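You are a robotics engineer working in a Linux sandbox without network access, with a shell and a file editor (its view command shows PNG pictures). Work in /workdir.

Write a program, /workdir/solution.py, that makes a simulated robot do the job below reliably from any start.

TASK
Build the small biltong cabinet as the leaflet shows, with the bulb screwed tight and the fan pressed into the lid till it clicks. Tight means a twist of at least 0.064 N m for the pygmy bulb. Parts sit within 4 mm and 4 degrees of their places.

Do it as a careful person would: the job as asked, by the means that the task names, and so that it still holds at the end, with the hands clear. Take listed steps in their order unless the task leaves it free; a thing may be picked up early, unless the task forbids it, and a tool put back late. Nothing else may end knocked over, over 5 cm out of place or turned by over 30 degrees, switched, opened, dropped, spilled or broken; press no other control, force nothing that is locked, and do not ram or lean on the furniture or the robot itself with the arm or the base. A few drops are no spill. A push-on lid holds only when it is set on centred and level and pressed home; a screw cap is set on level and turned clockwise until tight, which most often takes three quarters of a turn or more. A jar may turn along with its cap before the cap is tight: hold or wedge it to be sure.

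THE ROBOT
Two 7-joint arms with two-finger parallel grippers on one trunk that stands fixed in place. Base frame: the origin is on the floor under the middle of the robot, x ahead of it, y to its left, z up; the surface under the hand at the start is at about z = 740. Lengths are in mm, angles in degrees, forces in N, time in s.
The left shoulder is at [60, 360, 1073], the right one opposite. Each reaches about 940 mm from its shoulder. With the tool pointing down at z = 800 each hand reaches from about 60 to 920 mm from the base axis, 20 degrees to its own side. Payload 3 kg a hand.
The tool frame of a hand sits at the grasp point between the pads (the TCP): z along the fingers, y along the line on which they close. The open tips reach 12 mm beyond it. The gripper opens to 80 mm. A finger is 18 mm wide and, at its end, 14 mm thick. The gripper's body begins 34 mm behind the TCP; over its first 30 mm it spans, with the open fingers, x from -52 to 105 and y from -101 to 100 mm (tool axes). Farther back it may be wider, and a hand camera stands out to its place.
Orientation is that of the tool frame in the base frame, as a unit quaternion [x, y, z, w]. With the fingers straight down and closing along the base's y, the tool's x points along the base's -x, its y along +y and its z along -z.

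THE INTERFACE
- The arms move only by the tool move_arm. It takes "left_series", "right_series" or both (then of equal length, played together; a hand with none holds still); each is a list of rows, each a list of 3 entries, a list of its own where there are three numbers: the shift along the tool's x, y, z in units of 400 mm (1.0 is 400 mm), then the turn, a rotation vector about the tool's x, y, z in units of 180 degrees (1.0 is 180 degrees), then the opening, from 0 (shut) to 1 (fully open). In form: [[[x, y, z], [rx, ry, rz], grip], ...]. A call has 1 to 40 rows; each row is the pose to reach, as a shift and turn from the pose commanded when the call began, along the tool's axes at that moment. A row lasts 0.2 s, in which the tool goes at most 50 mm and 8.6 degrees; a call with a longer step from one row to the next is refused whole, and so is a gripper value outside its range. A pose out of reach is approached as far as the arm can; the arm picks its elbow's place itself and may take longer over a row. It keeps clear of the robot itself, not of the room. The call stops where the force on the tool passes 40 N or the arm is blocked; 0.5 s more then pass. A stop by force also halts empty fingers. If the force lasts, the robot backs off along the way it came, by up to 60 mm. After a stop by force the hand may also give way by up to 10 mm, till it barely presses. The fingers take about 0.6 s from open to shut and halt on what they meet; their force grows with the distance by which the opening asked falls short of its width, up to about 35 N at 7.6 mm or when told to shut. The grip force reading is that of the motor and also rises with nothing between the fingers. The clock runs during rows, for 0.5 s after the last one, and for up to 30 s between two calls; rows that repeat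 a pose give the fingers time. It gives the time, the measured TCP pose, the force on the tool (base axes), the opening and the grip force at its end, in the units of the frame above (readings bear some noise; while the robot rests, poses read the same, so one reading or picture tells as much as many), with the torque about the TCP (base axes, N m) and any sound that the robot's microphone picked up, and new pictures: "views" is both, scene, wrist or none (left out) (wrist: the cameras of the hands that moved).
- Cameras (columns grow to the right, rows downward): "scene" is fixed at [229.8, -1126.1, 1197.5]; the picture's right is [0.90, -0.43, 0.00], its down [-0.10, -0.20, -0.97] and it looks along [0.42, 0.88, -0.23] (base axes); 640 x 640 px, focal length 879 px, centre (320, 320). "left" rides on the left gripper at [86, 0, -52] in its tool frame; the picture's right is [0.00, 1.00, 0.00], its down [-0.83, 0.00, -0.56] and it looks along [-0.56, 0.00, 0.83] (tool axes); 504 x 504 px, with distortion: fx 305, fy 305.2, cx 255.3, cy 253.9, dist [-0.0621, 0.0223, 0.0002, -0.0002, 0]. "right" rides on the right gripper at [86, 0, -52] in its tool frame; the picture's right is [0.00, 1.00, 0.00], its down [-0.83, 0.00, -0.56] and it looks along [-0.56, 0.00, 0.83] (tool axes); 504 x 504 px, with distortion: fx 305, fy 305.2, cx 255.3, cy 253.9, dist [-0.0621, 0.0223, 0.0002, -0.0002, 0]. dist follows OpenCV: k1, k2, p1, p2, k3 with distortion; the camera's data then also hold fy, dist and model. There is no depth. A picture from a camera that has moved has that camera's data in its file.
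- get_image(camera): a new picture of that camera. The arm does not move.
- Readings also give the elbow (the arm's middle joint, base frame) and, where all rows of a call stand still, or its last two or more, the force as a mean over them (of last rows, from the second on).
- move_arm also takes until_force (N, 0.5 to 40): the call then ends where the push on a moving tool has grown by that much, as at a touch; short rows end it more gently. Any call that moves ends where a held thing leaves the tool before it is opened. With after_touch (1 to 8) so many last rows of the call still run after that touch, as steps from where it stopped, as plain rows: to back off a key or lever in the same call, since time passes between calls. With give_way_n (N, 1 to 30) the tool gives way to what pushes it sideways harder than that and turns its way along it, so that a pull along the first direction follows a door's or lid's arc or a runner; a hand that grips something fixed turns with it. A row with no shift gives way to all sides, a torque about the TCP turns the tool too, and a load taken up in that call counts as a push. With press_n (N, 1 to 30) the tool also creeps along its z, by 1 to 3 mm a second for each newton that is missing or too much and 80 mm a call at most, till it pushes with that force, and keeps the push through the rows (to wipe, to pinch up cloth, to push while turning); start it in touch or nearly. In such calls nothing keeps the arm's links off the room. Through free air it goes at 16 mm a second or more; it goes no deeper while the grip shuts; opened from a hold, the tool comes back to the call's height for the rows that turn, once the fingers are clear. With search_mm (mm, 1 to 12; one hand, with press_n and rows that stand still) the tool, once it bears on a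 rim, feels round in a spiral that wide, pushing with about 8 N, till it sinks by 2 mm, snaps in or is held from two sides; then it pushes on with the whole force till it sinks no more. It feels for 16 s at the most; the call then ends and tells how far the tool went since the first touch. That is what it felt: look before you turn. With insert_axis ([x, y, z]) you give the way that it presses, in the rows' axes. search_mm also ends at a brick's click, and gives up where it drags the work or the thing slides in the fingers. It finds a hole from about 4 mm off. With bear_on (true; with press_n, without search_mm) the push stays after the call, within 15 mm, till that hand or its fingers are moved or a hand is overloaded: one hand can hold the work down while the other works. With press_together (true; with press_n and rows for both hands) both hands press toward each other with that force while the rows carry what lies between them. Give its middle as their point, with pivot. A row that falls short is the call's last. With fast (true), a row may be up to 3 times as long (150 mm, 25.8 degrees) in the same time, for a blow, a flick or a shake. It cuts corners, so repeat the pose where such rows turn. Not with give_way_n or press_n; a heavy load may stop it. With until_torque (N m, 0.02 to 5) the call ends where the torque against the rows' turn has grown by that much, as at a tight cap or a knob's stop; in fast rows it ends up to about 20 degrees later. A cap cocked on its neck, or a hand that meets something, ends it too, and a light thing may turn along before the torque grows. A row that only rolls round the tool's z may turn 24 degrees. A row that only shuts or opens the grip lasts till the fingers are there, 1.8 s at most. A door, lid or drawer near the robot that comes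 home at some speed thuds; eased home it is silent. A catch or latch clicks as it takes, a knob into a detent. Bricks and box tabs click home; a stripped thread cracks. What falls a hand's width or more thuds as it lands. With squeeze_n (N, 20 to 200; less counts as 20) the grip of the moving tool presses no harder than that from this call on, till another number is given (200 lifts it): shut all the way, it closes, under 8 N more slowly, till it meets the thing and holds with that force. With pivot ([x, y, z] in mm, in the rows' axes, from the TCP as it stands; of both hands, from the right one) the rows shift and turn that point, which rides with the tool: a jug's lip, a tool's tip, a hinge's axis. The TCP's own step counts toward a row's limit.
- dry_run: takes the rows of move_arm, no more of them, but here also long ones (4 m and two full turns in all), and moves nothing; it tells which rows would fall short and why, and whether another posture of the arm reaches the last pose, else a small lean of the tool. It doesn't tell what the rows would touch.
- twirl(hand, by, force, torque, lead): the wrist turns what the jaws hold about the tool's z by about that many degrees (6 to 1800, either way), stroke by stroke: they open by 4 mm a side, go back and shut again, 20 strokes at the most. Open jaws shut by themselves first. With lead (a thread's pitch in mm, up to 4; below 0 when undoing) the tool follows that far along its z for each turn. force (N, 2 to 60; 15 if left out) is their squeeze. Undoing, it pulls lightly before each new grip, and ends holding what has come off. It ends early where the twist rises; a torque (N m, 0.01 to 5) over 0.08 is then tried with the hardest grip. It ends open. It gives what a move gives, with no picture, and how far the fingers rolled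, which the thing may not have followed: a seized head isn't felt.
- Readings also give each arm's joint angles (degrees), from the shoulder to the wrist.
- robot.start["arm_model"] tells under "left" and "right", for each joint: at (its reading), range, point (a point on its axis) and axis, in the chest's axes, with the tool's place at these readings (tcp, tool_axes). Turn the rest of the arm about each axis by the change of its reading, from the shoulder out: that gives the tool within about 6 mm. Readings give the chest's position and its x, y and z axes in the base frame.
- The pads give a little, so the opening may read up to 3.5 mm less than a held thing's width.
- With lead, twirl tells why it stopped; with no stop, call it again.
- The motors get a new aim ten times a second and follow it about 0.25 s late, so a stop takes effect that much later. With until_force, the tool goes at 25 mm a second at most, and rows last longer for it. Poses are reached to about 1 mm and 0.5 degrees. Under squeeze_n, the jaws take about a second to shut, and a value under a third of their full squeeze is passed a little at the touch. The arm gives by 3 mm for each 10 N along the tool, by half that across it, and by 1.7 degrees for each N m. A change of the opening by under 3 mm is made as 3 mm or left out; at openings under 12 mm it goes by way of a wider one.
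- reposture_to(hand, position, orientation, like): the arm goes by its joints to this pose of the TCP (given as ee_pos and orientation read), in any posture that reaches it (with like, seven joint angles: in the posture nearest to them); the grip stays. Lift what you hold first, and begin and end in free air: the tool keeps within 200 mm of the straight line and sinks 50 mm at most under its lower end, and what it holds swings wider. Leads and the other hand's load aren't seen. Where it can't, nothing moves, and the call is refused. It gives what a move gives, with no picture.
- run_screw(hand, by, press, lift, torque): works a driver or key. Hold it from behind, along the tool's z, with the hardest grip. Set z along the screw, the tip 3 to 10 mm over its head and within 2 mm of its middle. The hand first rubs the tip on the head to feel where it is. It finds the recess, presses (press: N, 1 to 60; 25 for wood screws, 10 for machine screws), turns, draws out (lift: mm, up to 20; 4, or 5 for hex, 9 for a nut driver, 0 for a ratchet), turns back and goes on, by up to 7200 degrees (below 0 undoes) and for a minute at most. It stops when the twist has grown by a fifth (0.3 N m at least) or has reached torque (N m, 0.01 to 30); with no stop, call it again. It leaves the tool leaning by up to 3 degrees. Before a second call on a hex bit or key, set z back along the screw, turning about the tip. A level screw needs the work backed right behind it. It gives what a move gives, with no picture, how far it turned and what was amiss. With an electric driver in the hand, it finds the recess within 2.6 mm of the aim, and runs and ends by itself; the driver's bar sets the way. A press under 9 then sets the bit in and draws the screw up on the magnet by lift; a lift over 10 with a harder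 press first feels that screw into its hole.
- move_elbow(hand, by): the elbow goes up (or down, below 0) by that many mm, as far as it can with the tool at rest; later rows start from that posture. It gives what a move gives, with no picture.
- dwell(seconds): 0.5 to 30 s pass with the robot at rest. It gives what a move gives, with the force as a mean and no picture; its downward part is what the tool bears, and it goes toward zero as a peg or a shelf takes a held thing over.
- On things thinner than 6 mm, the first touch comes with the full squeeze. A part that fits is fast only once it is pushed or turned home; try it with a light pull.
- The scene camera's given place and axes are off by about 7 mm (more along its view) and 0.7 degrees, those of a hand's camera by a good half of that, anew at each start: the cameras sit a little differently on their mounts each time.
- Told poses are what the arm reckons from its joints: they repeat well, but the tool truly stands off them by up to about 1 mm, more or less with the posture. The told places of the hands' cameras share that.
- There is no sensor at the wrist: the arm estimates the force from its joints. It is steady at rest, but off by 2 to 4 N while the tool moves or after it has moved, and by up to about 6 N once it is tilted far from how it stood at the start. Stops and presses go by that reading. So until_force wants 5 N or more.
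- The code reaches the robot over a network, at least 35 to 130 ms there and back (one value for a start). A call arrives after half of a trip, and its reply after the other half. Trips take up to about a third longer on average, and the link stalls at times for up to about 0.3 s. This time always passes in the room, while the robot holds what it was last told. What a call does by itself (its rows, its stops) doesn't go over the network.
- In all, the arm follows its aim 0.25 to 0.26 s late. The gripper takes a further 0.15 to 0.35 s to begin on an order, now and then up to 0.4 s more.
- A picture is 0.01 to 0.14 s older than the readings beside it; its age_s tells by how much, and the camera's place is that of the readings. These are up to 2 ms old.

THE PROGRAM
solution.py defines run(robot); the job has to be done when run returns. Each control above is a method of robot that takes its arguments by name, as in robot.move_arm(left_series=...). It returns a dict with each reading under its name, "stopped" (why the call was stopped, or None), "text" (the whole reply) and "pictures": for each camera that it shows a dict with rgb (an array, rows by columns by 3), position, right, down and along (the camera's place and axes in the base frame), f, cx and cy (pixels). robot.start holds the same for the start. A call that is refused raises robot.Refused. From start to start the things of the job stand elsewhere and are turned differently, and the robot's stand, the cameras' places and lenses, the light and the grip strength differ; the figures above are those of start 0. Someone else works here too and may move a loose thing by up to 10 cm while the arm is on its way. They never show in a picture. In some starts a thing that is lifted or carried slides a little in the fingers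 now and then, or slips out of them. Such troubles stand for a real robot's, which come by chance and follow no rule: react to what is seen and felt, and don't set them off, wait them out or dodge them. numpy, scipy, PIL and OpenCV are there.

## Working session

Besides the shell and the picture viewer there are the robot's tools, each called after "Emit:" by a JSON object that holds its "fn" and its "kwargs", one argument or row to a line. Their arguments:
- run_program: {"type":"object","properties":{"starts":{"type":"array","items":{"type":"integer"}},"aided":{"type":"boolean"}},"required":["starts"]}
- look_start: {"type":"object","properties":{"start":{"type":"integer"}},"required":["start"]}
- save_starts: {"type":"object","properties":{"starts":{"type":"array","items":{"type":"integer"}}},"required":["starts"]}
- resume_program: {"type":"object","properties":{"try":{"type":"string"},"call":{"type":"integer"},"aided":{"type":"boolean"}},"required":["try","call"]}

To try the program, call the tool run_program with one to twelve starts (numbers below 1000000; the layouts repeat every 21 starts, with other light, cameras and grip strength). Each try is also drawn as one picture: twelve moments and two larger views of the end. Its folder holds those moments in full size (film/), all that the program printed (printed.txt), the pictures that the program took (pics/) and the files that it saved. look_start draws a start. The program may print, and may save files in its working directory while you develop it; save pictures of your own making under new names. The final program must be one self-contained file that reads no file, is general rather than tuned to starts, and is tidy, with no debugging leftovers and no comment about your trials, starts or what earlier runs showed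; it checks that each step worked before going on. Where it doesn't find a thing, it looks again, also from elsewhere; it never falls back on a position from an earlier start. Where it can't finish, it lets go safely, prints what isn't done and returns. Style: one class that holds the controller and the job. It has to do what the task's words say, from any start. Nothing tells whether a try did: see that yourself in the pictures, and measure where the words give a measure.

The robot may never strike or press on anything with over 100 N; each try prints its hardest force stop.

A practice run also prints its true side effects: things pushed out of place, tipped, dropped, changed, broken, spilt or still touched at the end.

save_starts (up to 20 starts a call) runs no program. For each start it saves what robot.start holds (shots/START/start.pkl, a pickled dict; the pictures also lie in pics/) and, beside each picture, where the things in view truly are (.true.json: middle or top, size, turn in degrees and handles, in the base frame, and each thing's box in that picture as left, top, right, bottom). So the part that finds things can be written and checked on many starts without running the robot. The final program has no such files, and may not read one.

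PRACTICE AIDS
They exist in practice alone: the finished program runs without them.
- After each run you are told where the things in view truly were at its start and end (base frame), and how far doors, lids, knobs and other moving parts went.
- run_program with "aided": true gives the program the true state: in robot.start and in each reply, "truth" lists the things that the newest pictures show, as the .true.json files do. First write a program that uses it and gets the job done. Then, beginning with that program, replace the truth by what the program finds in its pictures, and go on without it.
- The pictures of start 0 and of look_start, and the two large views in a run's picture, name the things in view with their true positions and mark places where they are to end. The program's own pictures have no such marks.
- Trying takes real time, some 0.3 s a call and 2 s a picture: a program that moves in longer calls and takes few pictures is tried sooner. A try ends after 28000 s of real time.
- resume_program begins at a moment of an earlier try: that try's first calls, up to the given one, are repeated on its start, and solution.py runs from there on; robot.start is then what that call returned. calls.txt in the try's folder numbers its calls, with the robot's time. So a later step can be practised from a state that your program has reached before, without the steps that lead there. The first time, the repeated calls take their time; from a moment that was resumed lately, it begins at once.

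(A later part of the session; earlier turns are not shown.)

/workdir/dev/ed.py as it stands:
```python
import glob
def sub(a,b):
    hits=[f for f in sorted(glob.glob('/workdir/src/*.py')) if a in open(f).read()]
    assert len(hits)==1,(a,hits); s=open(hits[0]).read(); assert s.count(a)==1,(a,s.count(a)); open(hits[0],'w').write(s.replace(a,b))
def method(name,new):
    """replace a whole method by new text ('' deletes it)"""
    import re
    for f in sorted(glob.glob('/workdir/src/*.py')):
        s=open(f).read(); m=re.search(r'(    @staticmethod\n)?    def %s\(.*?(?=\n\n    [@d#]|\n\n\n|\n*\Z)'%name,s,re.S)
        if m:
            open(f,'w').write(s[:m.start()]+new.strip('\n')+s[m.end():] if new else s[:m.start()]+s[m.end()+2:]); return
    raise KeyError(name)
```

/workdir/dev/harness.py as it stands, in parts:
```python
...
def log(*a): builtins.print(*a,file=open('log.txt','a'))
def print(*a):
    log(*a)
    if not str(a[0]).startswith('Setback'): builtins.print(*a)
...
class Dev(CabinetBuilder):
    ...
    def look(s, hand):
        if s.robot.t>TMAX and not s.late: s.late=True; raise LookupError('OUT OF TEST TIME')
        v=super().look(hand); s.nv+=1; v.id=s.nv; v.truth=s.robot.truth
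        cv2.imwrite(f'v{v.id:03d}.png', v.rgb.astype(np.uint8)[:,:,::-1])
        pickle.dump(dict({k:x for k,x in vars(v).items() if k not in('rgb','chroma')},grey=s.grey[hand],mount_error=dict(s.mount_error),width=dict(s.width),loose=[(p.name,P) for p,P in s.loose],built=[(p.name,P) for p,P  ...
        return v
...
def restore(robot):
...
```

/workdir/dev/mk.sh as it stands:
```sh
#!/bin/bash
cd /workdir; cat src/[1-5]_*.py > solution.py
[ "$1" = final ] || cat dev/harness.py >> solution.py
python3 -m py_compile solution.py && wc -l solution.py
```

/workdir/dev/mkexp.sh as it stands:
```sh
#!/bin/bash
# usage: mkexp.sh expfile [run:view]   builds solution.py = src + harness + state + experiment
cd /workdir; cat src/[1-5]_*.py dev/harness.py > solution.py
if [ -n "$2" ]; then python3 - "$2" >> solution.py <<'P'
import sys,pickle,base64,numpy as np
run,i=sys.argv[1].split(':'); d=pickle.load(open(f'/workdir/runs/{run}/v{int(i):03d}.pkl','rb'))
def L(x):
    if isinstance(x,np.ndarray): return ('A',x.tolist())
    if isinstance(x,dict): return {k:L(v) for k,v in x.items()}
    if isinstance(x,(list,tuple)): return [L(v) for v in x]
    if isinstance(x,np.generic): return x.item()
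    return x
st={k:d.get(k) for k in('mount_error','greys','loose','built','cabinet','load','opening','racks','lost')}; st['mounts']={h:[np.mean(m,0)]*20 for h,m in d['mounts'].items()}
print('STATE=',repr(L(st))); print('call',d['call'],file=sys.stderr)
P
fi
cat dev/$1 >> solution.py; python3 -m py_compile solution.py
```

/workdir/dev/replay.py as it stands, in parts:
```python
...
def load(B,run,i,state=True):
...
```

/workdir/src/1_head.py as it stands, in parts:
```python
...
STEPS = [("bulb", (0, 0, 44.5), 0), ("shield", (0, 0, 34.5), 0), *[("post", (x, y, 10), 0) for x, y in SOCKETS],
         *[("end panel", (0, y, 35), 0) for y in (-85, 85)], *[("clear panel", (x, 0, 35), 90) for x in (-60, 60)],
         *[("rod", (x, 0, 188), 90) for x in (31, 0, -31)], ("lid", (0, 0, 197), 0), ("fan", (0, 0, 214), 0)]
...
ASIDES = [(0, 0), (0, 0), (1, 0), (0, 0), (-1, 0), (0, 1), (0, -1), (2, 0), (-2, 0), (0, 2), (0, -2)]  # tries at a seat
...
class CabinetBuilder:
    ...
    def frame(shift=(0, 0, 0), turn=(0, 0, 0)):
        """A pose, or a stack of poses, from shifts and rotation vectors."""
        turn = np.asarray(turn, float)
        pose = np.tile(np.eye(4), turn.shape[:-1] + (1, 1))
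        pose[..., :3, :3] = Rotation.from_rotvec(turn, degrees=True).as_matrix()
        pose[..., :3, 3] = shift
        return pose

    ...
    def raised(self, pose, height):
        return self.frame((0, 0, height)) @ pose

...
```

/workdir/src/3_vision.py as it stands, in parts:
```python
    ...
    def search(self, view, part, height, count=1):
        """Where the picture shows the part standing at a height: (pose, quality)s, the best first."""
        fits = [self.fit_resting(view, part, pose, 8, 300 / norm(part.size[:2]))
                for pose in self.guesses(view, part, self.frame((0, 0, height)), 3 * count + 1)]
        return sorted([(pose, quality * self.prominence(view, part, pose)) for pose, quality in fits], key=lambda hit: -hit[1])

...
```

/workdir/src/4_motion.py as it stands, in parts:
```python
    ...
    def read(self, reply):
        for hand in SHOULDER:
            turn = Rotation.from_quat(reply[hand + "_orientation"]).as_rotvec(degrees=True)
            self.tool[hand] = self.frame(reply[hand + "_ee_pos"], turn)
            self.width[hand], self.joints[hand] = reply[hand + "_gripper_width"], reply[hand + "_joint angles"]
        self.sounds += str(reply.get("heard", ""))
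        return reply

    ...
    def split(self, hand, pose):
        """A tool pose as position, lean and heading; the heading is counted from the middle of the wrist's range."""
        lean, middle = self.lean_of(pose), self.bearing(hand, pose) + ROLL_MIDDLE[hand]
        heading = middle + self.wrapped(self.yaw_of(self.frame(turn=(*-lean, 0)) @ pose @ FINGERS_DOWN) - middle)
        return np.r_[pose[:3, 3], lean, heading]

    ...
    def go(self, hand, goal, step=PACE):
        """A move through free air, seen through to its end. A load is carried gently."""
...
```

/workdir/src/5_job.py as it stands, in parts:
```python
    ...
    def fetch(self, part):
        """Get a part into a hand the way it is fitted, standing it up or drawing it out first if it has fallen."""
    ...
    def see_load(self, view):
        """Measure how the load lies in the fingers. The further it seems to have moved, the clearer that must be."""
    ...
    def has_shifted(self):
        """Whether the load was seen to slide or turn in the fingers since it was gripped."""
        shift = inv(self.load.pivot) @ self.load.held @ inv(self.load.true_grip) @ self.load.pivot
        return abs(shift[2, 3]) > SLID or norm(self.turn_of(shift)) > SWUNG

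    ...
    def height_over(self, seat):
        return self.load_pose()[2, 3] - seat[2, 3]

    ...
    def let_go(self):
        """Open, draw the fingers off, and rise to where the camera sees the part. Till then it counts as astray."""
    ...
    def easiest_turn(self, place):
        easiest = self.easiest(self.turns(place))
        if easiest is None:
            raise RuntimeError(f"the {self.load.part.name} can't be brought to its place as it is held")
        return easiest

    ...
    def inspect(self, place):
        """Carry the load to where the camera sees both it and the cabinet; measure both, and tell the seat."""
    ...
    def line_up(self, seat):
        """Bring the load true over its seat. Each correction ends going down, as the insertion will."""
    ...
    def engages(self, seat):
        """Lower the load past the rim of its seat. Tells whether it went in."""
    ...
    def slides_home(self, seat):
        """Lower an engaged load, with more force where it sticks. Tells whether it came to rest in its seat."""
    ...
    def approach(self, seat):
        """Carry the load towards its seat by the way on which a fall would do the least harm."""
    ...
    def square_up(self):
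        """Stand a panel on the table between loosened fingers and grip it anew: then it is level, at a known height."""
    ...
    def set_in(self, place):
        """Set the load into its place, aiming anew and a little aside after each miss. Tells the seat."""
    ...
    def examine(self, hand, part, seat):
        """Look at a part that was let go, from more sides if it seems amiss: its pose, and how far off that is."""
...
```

```bash
cd /workdir/dev && grep -n -B4 -A8 "v63 see_load" /workdir/runs/034_start64/log.txt | cut -c1-200; cat > x4.py <<'E'
def run(robot):
    try:
        B=restore(robot); B.robot.verbose=260; L=B.load; part=L.part; L.true_grip=L.held
        k=len(B.built)-1; name,pos,turn=STEPS[k]; log(name,pos)
        B.approach=lambda seat:None
        seat=B.set_in(B.frame(pos,(0,0,turn))); B.let_go(); print(B.examine('left',part,seat)[1]); B.built.append((part,B.frame(pos,(0,0,turn))))
        name,pos,turn=STEPS[k+1]; part=B.parts[name]; B.fetch(part); B.load.origin=None
        seat=B.set_in(B.frame(pos,(0,0,turn))); B.let_go(); print(B.examine('left',part,seat)[1]); B.built.append((part,B.frame(pos,(0,0,turn))))
        name,pos,turn=STEPS[k+2]; part=B.parts[name]; B.fetch(part); B.load.origin=None
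        seat=B.set_in(B.frame(pos,(0,0,turn))); B.let_go(); print(B.examine('left',part,seat)[1])
    except Exception: print(traceback.format_exc()[-900:])
E
./mkexp.sh x4.py 034_start64:63
```

```text
143-   grasp clear panel left [810.4 508.5 893.5  -0.    0.   90.5] cost 21 over -34 dry 1
144-   v62 see_loose clear panel q0.37 at [810.2 554.7 748. ] d [0.1 1.2 0. ] [-0.   0.  -0.3] err [ 0.2 -0.3 -0. ] tilt 0 dyaw 0.1
145-   [350] t=770 jaws 0 -> 4.0 [810.3 509.7 894.2]
146-   [353] t=777 DRIFT clear panel [5.3 0.  3.6] tilt 4 at [659.0, 533.0, 880.0] tcp [659.3 496.6 968.7] w 3.6
147:   v63 see_load clear panel q 0.39 0.49 0.49 0.49 0.35 0.37 0.36 d [ -3.   -0.  -23.3] [-0.1  0.7  0. ] err [ 0.6 -4.1  3.6] tilt 3 dyaw 0.1
148-   v63 see_cabinet frame q0.49 at [598.5 161.4 739.9] d [-0.1  0.6  0.1] [ 0. -0.  0.] 
149-   v63 between_supports post top q0.55 at [538.5 246.3 749.9] d [ 0.  -0.1 -0. ] [0. 0. 0.] err [-0.5  0.3  0.4] tilt 0 dyaw -0.0
150-   v63 between_supports post top q0.46 at [538.3  76.5 749.9] d [-0.1  0.1  0. ] [-0. -0. -0.] err [0.3 0.5 0.4] tilt 0 dyaw -0.0
151-   lined up in 3 [-0.07, -0.24, 177.89] [-0.14, 0.27, 0.09]
152-   sink to 161.0 F7: 169.6 True [ 0.8 -0.2] [-0.7, -0.6, -0.8]
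153-   v64 see_load clear panel q 0.47 d [-0.3  0.   0.1] [-0. -0.  0.] err [-0.3 -4.   4. ] tilt 3 dyaw -0.1
154-   v65 see_load clear panel q 0.53 0.53 0.53 0.53 0.33 0.38 0.33 d [-0.  -0.  -0.2] [-0.   0.5  0. ] err [-0.4 -3.7  3.3] tilt 3 dyaw 0.0
155-   v65 see_cabinet frame q0.49 at [598.3 161.  739.8] d [-0.2 -0.4 -0.1] [0. 0. 0.] call 362
```

Emit:
{"fn": "resume_program", "kwargs": {
  "try": "034_start64",
  "call": 362,
  "aided": true
}}

```text
start 64: the program ran to its end; ended at 814 s after 14 calls; force stops 0; side effects: none; picture: runs/035_start64/film.png
truly, at the start (base frame, mm): cabinet base middle [742.0, 207.0, 768.0], turned -97.0 degrees; grooved post middle [738.0, 417.0, 843.0], turned -90.0 degrees; grooved post middle [738.0, 353.0, 843.0], turned -90.0 degrees; grooved post middle [802.0, 417.0, 843.0], turned -90.0 degrees; grooved post middle [802.0, 353.0, 843.0], turned -90.0 degrees; clear wide panel middle [810.0, 555.0, 832.0], turned -90.0 degrees; notched end panel middle [690.0, 555.0, 832.0], turned -90.0 degrees; clear wide panel middle [870.0, 555.0, 832.0], turned -90.0 degrees; notched end panel middle [750.0, 555.0, 832.0], turned -90.0 degrees; hanging rod middle [660.0, -150.0, 764.0], turned -90.0 degrees; hanging rod middle [694.0, -150.0, 764.0], turned -90.0 degrees; hanging rod middle [730.0, -150.0, 764.0], turned -90.0 degrees; slotted drip shield middle [891.0, 120.0, 778.0], turned -118.0 degrees; cabinet lid middle [848.0, -145.0, 756.0], turned -94.0 degrees; pygmy bulb middle [670.0, 15.0, 771.0], turned -90.0 degrees; blue fan middle [746.0, 22.0, 756.0], turned -65.0 degrees
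truly, at the end (base frame, mm): cabinet base middle [599.0, 161.0, 768.0], turned -90.0 degrees; grooved post middle [658.0, 75.0, 847.0], turned -90.0 degrees; grooved post middle [538.0, 76.0, 847.0], turned -90.0 degrees; grooved post middle [659.0, 246.0, 847.0], turned -91.0 degrees; grooved post middle [539.0, 246.0, 847.0], turned -90.0 degrees; clear wide panel middle [634.0, 533.0, 764.0], turned -168.0 degrees; notched end panel middle [597.0, 76.0, 859.0], turned 180.0 degrees; clear wide panel middle [870.0, 555.0, 832.0], turned -90.0 degrees; notched end panel middle [598.0, 246.0, 859.0], turned -180.0 degrees; hanging rod middle [660.0, -150.0, 764.0], turned -90.0 degrees; hanging rod middle [694.0, -150.0, 764.0], turned -90.0 degrees; hanging rod middle [730.0, -150.0, 764.0], turned -90.0 degrees; slotted drip shield middle [599.0, 161.0, 813.0], turned -118.0 degrees; cabinet lid middle [848.0, -145.0, 756.0], turned -94.0 degrees; blue fan middle [559.0, -150.0, 756.0], turned -95.0 degrees
^^
  File "solution.py", line 817, in fly
    self.cross(hand, goal, floor)
    ~~~~~~~~~~^^^^^^^^^^^^^^^^^^^
  File "solution.py", line 794, in cross
    self.go(hand, self.in_reach(hand, self.raised(pose, level)))
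    ~~~~~~~^^^^^^^^^^^^^^^^^^^^^^^^^^^^^^^^^^^^^^^^^^^^^^^^^^^^^
  File "solution.py", line 707, in go
    if self.move(hand, goal, step):
       ~~~~~~~~~^^^^^^^^^^^^^^^^^^
  File "solution.py", line 695, in move
    stopped = bool(self.play(hand, batch, **options)["stopped"])
                   ~~~~~~~~~^^^^^^^^^^^^^^^^^^^^^^^^
  File "solution.py", line 687, in play
    return self.call("move_arm", **self.rows(hand, poses), **options)
           ~~~~~~~~~^^^^^^^^^^^^^^^^^^^^^^^^^^^^^^^^^^^^^^^^^^^^^^^^^
  File "solution.py", line 650, in call
    raise RuntimeError(f"the {load.part.name} slipped out of the fingers")
RuntimeError: the clear panel slipped out of the fingers
```

```bash
cd /workdir/runs/035_start64 && cut -c1-220 log.txt | head -30; cat calls.txt | tail -16 | cut -c1-200
```

```text
clear panel (-60, 0, 35)
   v1 see_load clear panel q 0.39 0.5 0.5 0.5 0.3 0.3 0.28 d [ -2.5  -0.  -23.5] [-0.1  0.1  0. ] err [-0.5 -5.4  3.5] tilt 3 dyaw -0.3
   v1 see_cabinet frame q0.52 at [598.4 161.2 740. ] d [-0.2  0.4  0.1] [0.  0.  0.1] 
   v1 between_supports post top q0.60 at [538.5 246.1 749.9] d [ 0.  -0.1 -0. ] [ 0.  0. -0.] err [-0.5  0.1  0.4] tilt 0 dyaw -0.0
   v1 between_supports post top q0.46 at [538.3  76.1 749.9] d [-0.1 -0.1  0. ] [ 0. -0. -0.] err [0.3 0.1 0.4] tilt 0 dyaw -0.0
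   SQUARE
   lower_to clear panel ([620,460,824]|0) tool [620. 503. 909.  -0.  -0. -90.]
   [8] t=810 HEARD thud
   [8] t=810 STOP stopped in row 6 (left hand): the held thing left the tool; the commanded pose is now the measured one [582.6, 404.1, 1083.5] 0.0 
   FELL clear panel from [810.2 554.7 748. ] bottom 972.0 [([634.0, 533.0, 764.0], 90)] scene
   FELL clear panel from [810.2 554.7 748. ] bottom 972.0 [([634.0, 533.0, 764.0], 90)] left
   [12] t=814 jaws 28 -> 27.9 [ 582.9  403.9 1083.5]
^^
  File "solution.py", line 817, in fly
    self.cross(hand, goal, floor)
    ~~~~~~~~~~^^^^^^^^^^^^^^^^^^^
  File "solution.py", line 794, in cross
    self.go(hand, self.in_reach(hand, self.raised(pose, level)))
    ~~~~~~~^^^^^^^^^^^^^^^^^^^^^^^^^^^^^^^^^^^^^^^^^^^^^^^^^^^^^
  File "solution.py", line 707, in go
    if self.move(hand, goal, step):
       ~~~~~~~~~^^^^^^^^^^^^^^^^^^
  File "solution.py", line 695, in move
    stopped = bool(self.play(hand, batch, **options)["stopped"])
                   ~~~~~~~~~^^^^^^^^^^^^^^^^^^^^^^^^
  File "solution.py", line 687, in play
    return self.call("move_arm", **self.rows(hand, poses), **options)
           ~~~~~~~~~^^^^^^^^^^^^^^^^^^^^^^^^^^^^^^^^^^^^^^^^^^^^^^^^^
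  File "solution.py", line 650, in call
    raise RuntimeError(f"the {load.part.name} slipped out of the fingers")
361 796.4 s move_arm
362 796.5 s get_image
363 796.6 s get_image
364 796.7 s get_image
365 798.2 s move_arm
366 799.6 s move_arm
367 799.6 s get_image
368 802.4 s move_arm
369 806.2 s move_arm
370 807.6 s move_arm
371 809.0 s move_arm
372 810.5 s move_arm
373 812.1 s dwell
374 812.2 s get_image
375 812.3 s get_image
376 813.9 s move_arm
```

```bash
cd /workdir/runs && python3 - <<'E'
import glob,re
for d in sorted(glob.glob('0[23]*_start*')):
    try: L=open(d+'/log.txt').read().split('\n')
    except: continue
    out=[]
    for l in L:
        if m:=re.search(r'see_load ([a-z ]+) q .* d \[(.*?)\] \[(.*?)\]',l):
            v=[float(x) for x in m[2].split()]; r=[float(x) for x in m[3].split()]
            if abs(v[2])>4.5 or abs(r[1])>3: out.append(f'{m[1]}:{v[2]:.0f}/{r[1]:.0f}')
        if 'left the tool' in l and 'rig' not in l: out.append('SLIP')
        if m:=re.search(r'FELL ([a-z ]+) from.*bottom (\d+)',l):
            if out and out[-1]=='SLIP': out[-1]=f'SLIP({m[1]},{m[2]})'
    if out: print(d,' '.join(out)[:200])
E
```

```text
024_start2 SLIP
025_start5 SLIP rod:-0/-6
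026_start16 post:-19/2 post:-6/-2
026_start19 SLIP(shield,875)
026_start2 SLIP(post,786)
026_start3 lid:-5/-1
026_start5 SLIP(clear panel,964)
026_start6 SLIP(base,780) SLIP(end panel,967)
029_start28 lid:-16/4
029_start30 bulb:-0/3 clear panel:8/-10 clear panel:6/-2 clear panel:7/-10 clear panel:3/-8 clear panel:-8/0 clear panel:8/-10 clear panel:5/-8 clear panel:-9/-0
029_start31 bulb:-12/14 bulb:-12/-2 bulb:-0/-12 bulb:-11/-5 bulb:2/-9 bulb:-8/-15
029_start33 bulb:-8/-6
029_start38 clear panel:-19/-2 clear panel:7/-10 SLIP(clear panel,812) clear panel:7/-10 clear panel:7/-10
031_start44 SLIP(post,799)
031_start45 SLIP(clear panel,814)
031_start48 SLIP(post,798)
031_start52 base:-5/-0 end panel:-8/-1
033_start64 SLIP(post,810)
033_start67 post:-25/1 post:-5/1
033_start70 fan:-11/5 SLIP(post,746)
034_start64 clear panel:-23/1
034_start67 SLIP(clear panel,824)
034_start68 SLIP(end panel,823)
034_start72 SLIP(clear panel,816) clear panel:-22/0 clear panel:-5/-1
035_start64 clear panel:-24/0 SLIP(clear panel,972)
```

```bash
cd /workdir/dev && python3 - <<'E'
from ed import *
method('set_in','''
    def set_in(self, place):
        """Set the load into its place, aiming anew and a little aside after each miss. Tells the seat."""
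        hand, part, is_panel = self.load.hand, self.load.part, "panel" in self.load.part.name
        place = inv(self.cabinet) @ self.easiest_turn(self.cabinet @ place)
        self.approach(self.cabinet @ place)
        if is_panel:
            self.see_load(self.look(hand))
        for attempt, aside in enumerate(ASIDES):
            in_doubt = attempt % 3 == 0 if attempt else self.load.origin is None
            if is_panel and (in_doubt or self.has_shifted()):
                self.square_up()
            seat = self.inspect(place)
            if is_panel and self.has_shifted():
                continue
            self.line_up(seat @ self.frame(1.5 * part.tolerance * np.array((*aside, 0))))
            if self.engages(seat) and self.slides_home(seat):
                return seat
            self.go(hand, self.raised(self.tool[hand], part.rim + 15 - self.height_over(seat)), 10)
        raise RuntimeError(f"the {part.name} doesn't go in")
''')
E
cat > x4.py <<'E'
def run(robot):
    try:
        B=restore(robot); B.robot.verbose=260; B.fresh=True; part=B.parts['clear panel']; B.loose.append((part,B.lost.pop(part.name)))
        for k in range(2):
            name,pos,turn=STEPS[len(B.built)-1]; part=B.parts[name]
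            if k:
                f=B.fetch
                def fetch(p): f(p); B.load.origin=None
                B.fetch=fetch
            B.attempt(B.install,part,B.frame(pos,(0,0,turn)))
    except Exception: print(traceback.format_exc()[-500:])
E
./mkexp.sh x4.py 034_start64:62
```

```text
call 347
```

Emit:
{"fn": "resume_program", "kwargs": {
  "try": "034_start64",
  "call": 347,
  "aided": true
}}

```text
start 64: the program ran to its end; ended at 939 s after 92 calls; force stops 0; side effects: none; picture: runs/036_start64/film.png
truly, at the start (base frame, mm): cabinet base middle [742.0, 207.0, 768.0], turned -97.0 degrees; grooved post middle [738.0, 417.0, 843.0], turned -90.0 degrees; grooved post middle [738.0, 353.0, 843.0], turned -90.0 degrees; grooved post middle [802.0, 417.0, 843.0], turned -90.0 degrees; grooved post middle [802.0, 353.0, 843.0], turned -90.0 degrees; clear wide panel middle [810.0, 555.0, 832.0], turned -90.0 degrees; notched end panel middle [690.0, 555.0, 832.0], turned -90.0 degrees; clear wide panel middle [870.0, 555.0, 832.0], turned -90.0 degrees; notched end panel middle [750.0, 555.0, 832.0], turned -90.0 degrees; hanging rod middle [660.0, -150.0, 764.0], turned -90.0 degrees; hanging rod middle [694.0, -150.0, 764.0], turned -90.0 degrees; hanging rod middle [730.0, -150.0, 764.0], turned -90.0 degrees; slotted drip shield middle [891.0, 120.0, 778.0], turned -118.0 degrees; cabinet lid middle [848.0, -145.0, 756.0], turned -94.0 degrees; pygmy bulb middle [670.0, 15.0, 771.0], turned -90.0 degrees; blue fan middle [746.0, 22.0, 756.0], turned -65.0 degrees
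truly, at the end (base frame, mm): cabinet base middle [599.0, 161.0, 768.0], turned -90.0 degrees; grooved post middle [658.0, 76.0, 847.0], turned -90.0 degrees; grooved post middle [538.0, 76.0, 847.0], turned -90.0 degrees; grooved post middle [659.0, 246.0, 847.0], turned -90.0 degrees; grooved post middle [539.0, 246.0, 847.0], turned -90.0 degrees; clear wide panel middle [539.0, 162.0, 859.0], turned 90.0 degrees; notched end panel middle [597.0, 76.0, 859.0], turned 180.0 degrees; clear wide panel middle [658.0, 161.0, 859.0], turned 90.0 degrees; notched end panel middle [598.0, 246.0, 859.0], turned -180.0 degrees; hanging rod middle [660.0, -150.0, 764.0], turned -90.0 degrees; hanging rod middle [694.0, -150.0, 764.0], turned -90.0 degrees; hanging rod middle [730.0, -150.0, 764.0], turned -90.0 degrees; slotted drip shield middle [599.0, 161.0, 813.0], turned -118.0 degrees; cabinet lid middle [848.0, -145.0, 756.0], turned -94.0 degrees; blue fan middle [559.0, -150.0, 756.0], turned -95.0 degrees
```

```bash
cd /workdir/runs/036_start64 && grep -v -E "between_supp|see_cabinet" log.txt | cut -c1-190
```

```text
== [0] t=0 real=1 install clear panel J [-27  49  29] [  1 -32  -7]
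   grasp clear panel left [810.4 508.5 893.5  -0.    0.   90.5] cost 21 over -34 dry 0
   v1 see_loose clear panel q0.39 at [810.1 554.4 748. ] d [0.  0.9 0. ] [-0.   0.  -0.4] err [ 0.1 -0.6  0. ] tilt 0 dyaw 0.1
   [6] t=774 jaws 0 -> 4.0 [810.3 509.7 893.6]
   [9] t=780 DRIFT clear panel [4.4 0.7 2.9] tilt 4 at [659.0, 532.0, 881.0] tcp [659.7 494.3 968.9] w 3.6
   v2 see_load clear panel q 0.46 0.7 0.7 0.7 0.47 0.48 0.48 d [ -2.5   0.  -21.7] [-0.   0.5  0. ] err [-0.1 -3.5  4.2] tilt 4 dyaw -0.2
   SQUARE
   lower_to clear panel ([620,460,824]|0) tool [620. 503. 907.  -1.  -0. -90.]
   v3 see_load clear panel q 0.68 0.69 0.69 d [ 0.7 -0.  -1.3] [0.  0.8 0. ] err [ 0.2 -3.4  2.9] tilt 3 dyaw -0.2
   sink to -10.0 F7: 5.9 True [-1.9  1.2] [-0.6, 0.7, -1.7]
   [18] t=797 jaws 12 -> 11.5 [620.6 502.8 914.9]
   [20] t=801 jaws 0 -> 4.0 [620.5 505.1 885.7]
   [21] t=802 DRIFT clear panel [ -8.2  -0.4 -26.7] tilt 0 at [620.0, 460.0, 879.0] tcp [620.1 505.4 940.5] w 4.0
   v4 square_up clear panel q0.71 at [619.5 459.  793.2] d [ 1.7  0.  -1.5] [-0.1 -0.   0. ] err [ 0.7 -1.2 -1.8] tilt 0 dyaw -0.1
   v5 see_load clear panel q 0.59 0.58 d [-0.4  0.   0.4] [-0.1 -0.   0. ] err [ 0.3 -0.8 -1. ] tilt 0 dyaw -0.2
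   lined up in 4 [-0.33, 0.09, 178.1] [-0.04, 0.13, -0.1]
   sink to 161.0 F7: 161.3 False [-0.4  0.4] [-0.4, -0.5, -1.9]
   v6 see_load clear panel q 0.43 d [-0.2 -0.   0.3] [ 0.  -0.1  0. ] err [ 0.2 -0.7 -0.1] tilt 0 dyaw -0.1
   sink to -15.0 F8: -0.9 True [0.4 0.3] [-1.7, -0.6, -1.0]
   [42] t=846 jaws 28 -> 27.9 [539.2 207.2 920.8]
   v7 examine clear panel q0.58 at [538.7 161.6 775. ] d [-0.5  0.   0.1] [-0.  -0.1 -0.2] err [-0.3 -0.4 -0. ] tilt 0 dyaw -0.2
== [45] t=849 real=96 install clear panel J [-91  15 112] [  1 -32  -7]
   grasp clear panel left [870.6 508.5 893.5   0.1  -7.   90.5] cost 40 over 0 dry 0
   [47] REPOSTURE [-93.2, 19.5, 115.7, 125.7, -19.6, 64.5, -57.6] -> [25.2, -41.4, -49.8, 146.8, -33.5, 66.9, -2.0]
   v8 see_loose clear panel q0.40 at [870.1 554.8 748. ] d [-0.2  1.3  0. ] [-0.   0.  -0.3] err [ 0.1 -0.2 -0. ] tilt 0 dyaw 0.2
   [53] t=870 jaws 0 -> 5.0 [867.8 509.4 893.5]
   v9 see_load clear panel q 0.61 d [ 0.6  0.  -0.1] [ 0.  -0.5  0. ] err [0.1 0.4 0.1] tilt 7 dyaw 0.2
   SQUARE
   lower_to clear panel ([620,460,824]|0) tool [620. 414. 886.  -1.  -0.  90.]
   v10 see_load clear panel q 0.68 d [ 0.2 -0.  -0.1] [-0.1  0.  -0. ] err [0.1 0.8 0.5] tilt 0 dyaw 0.4
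   sink to -10.0 F7: -0.1 True [ 1.1 -0.4] [-0.9, 1.2, 1.3]
   [65] t=891 jaws 12 -> 12.0 [620.5 414.6 885.4]
   [67] t=894 jaws 0 -> 4.0 [619.6 415.  885.3]
   v11 square_up clear panel q0.68 at [619.9 460.3 793.6] d [ 1.2  0.2 -1.2] [-0.2 -0.  -0.1] err [ 0.7  0.4 -1.4] tilt 0 dyaw 0.1
   v12 see_load clear panel q 0.49 0.41 0.42 0.41 d [ 0.2 -0.   0.3] [ 0.  -0.1  0. ] err [ 0.5 -1.7 -0.5] tilt 0 dyaw -0.0
   lined up in 2 [-0.33, 0.42, 178.18] [-0.05, 0.32, 0.05]
   sink to 161.0 F7: 160.7 False [-0.1  0.3] [-0.8, 1.6, -1.5]
   v13 see_load clear panel q 0.43 d [-0.4  0.   0.6] [-0.   0.2  0. ] err [ 0.1 -1.4 -0.1] tilt 1 dyaw -0.1
   sink to -15.0 F8: -0.4 True [0.7 0.1] [-1.3, 0.1, -0.3]
   [87] t=936 jaws 28 -> 27.9 [659.2 205.6 920.4]
   v14 examine clear panel q0.64 at [658.6 161.  775.3] d [-0.6 -0.3  0.4] [ 0.1 -0.1 -0.3] err [0.4 0.2 0.3] tilt 0 dyaw -0.4
```

```bash
cd /workdir/dev && ./mk.sh && cp -r ../src ../src_037
```

```text
1778 solution.py
```

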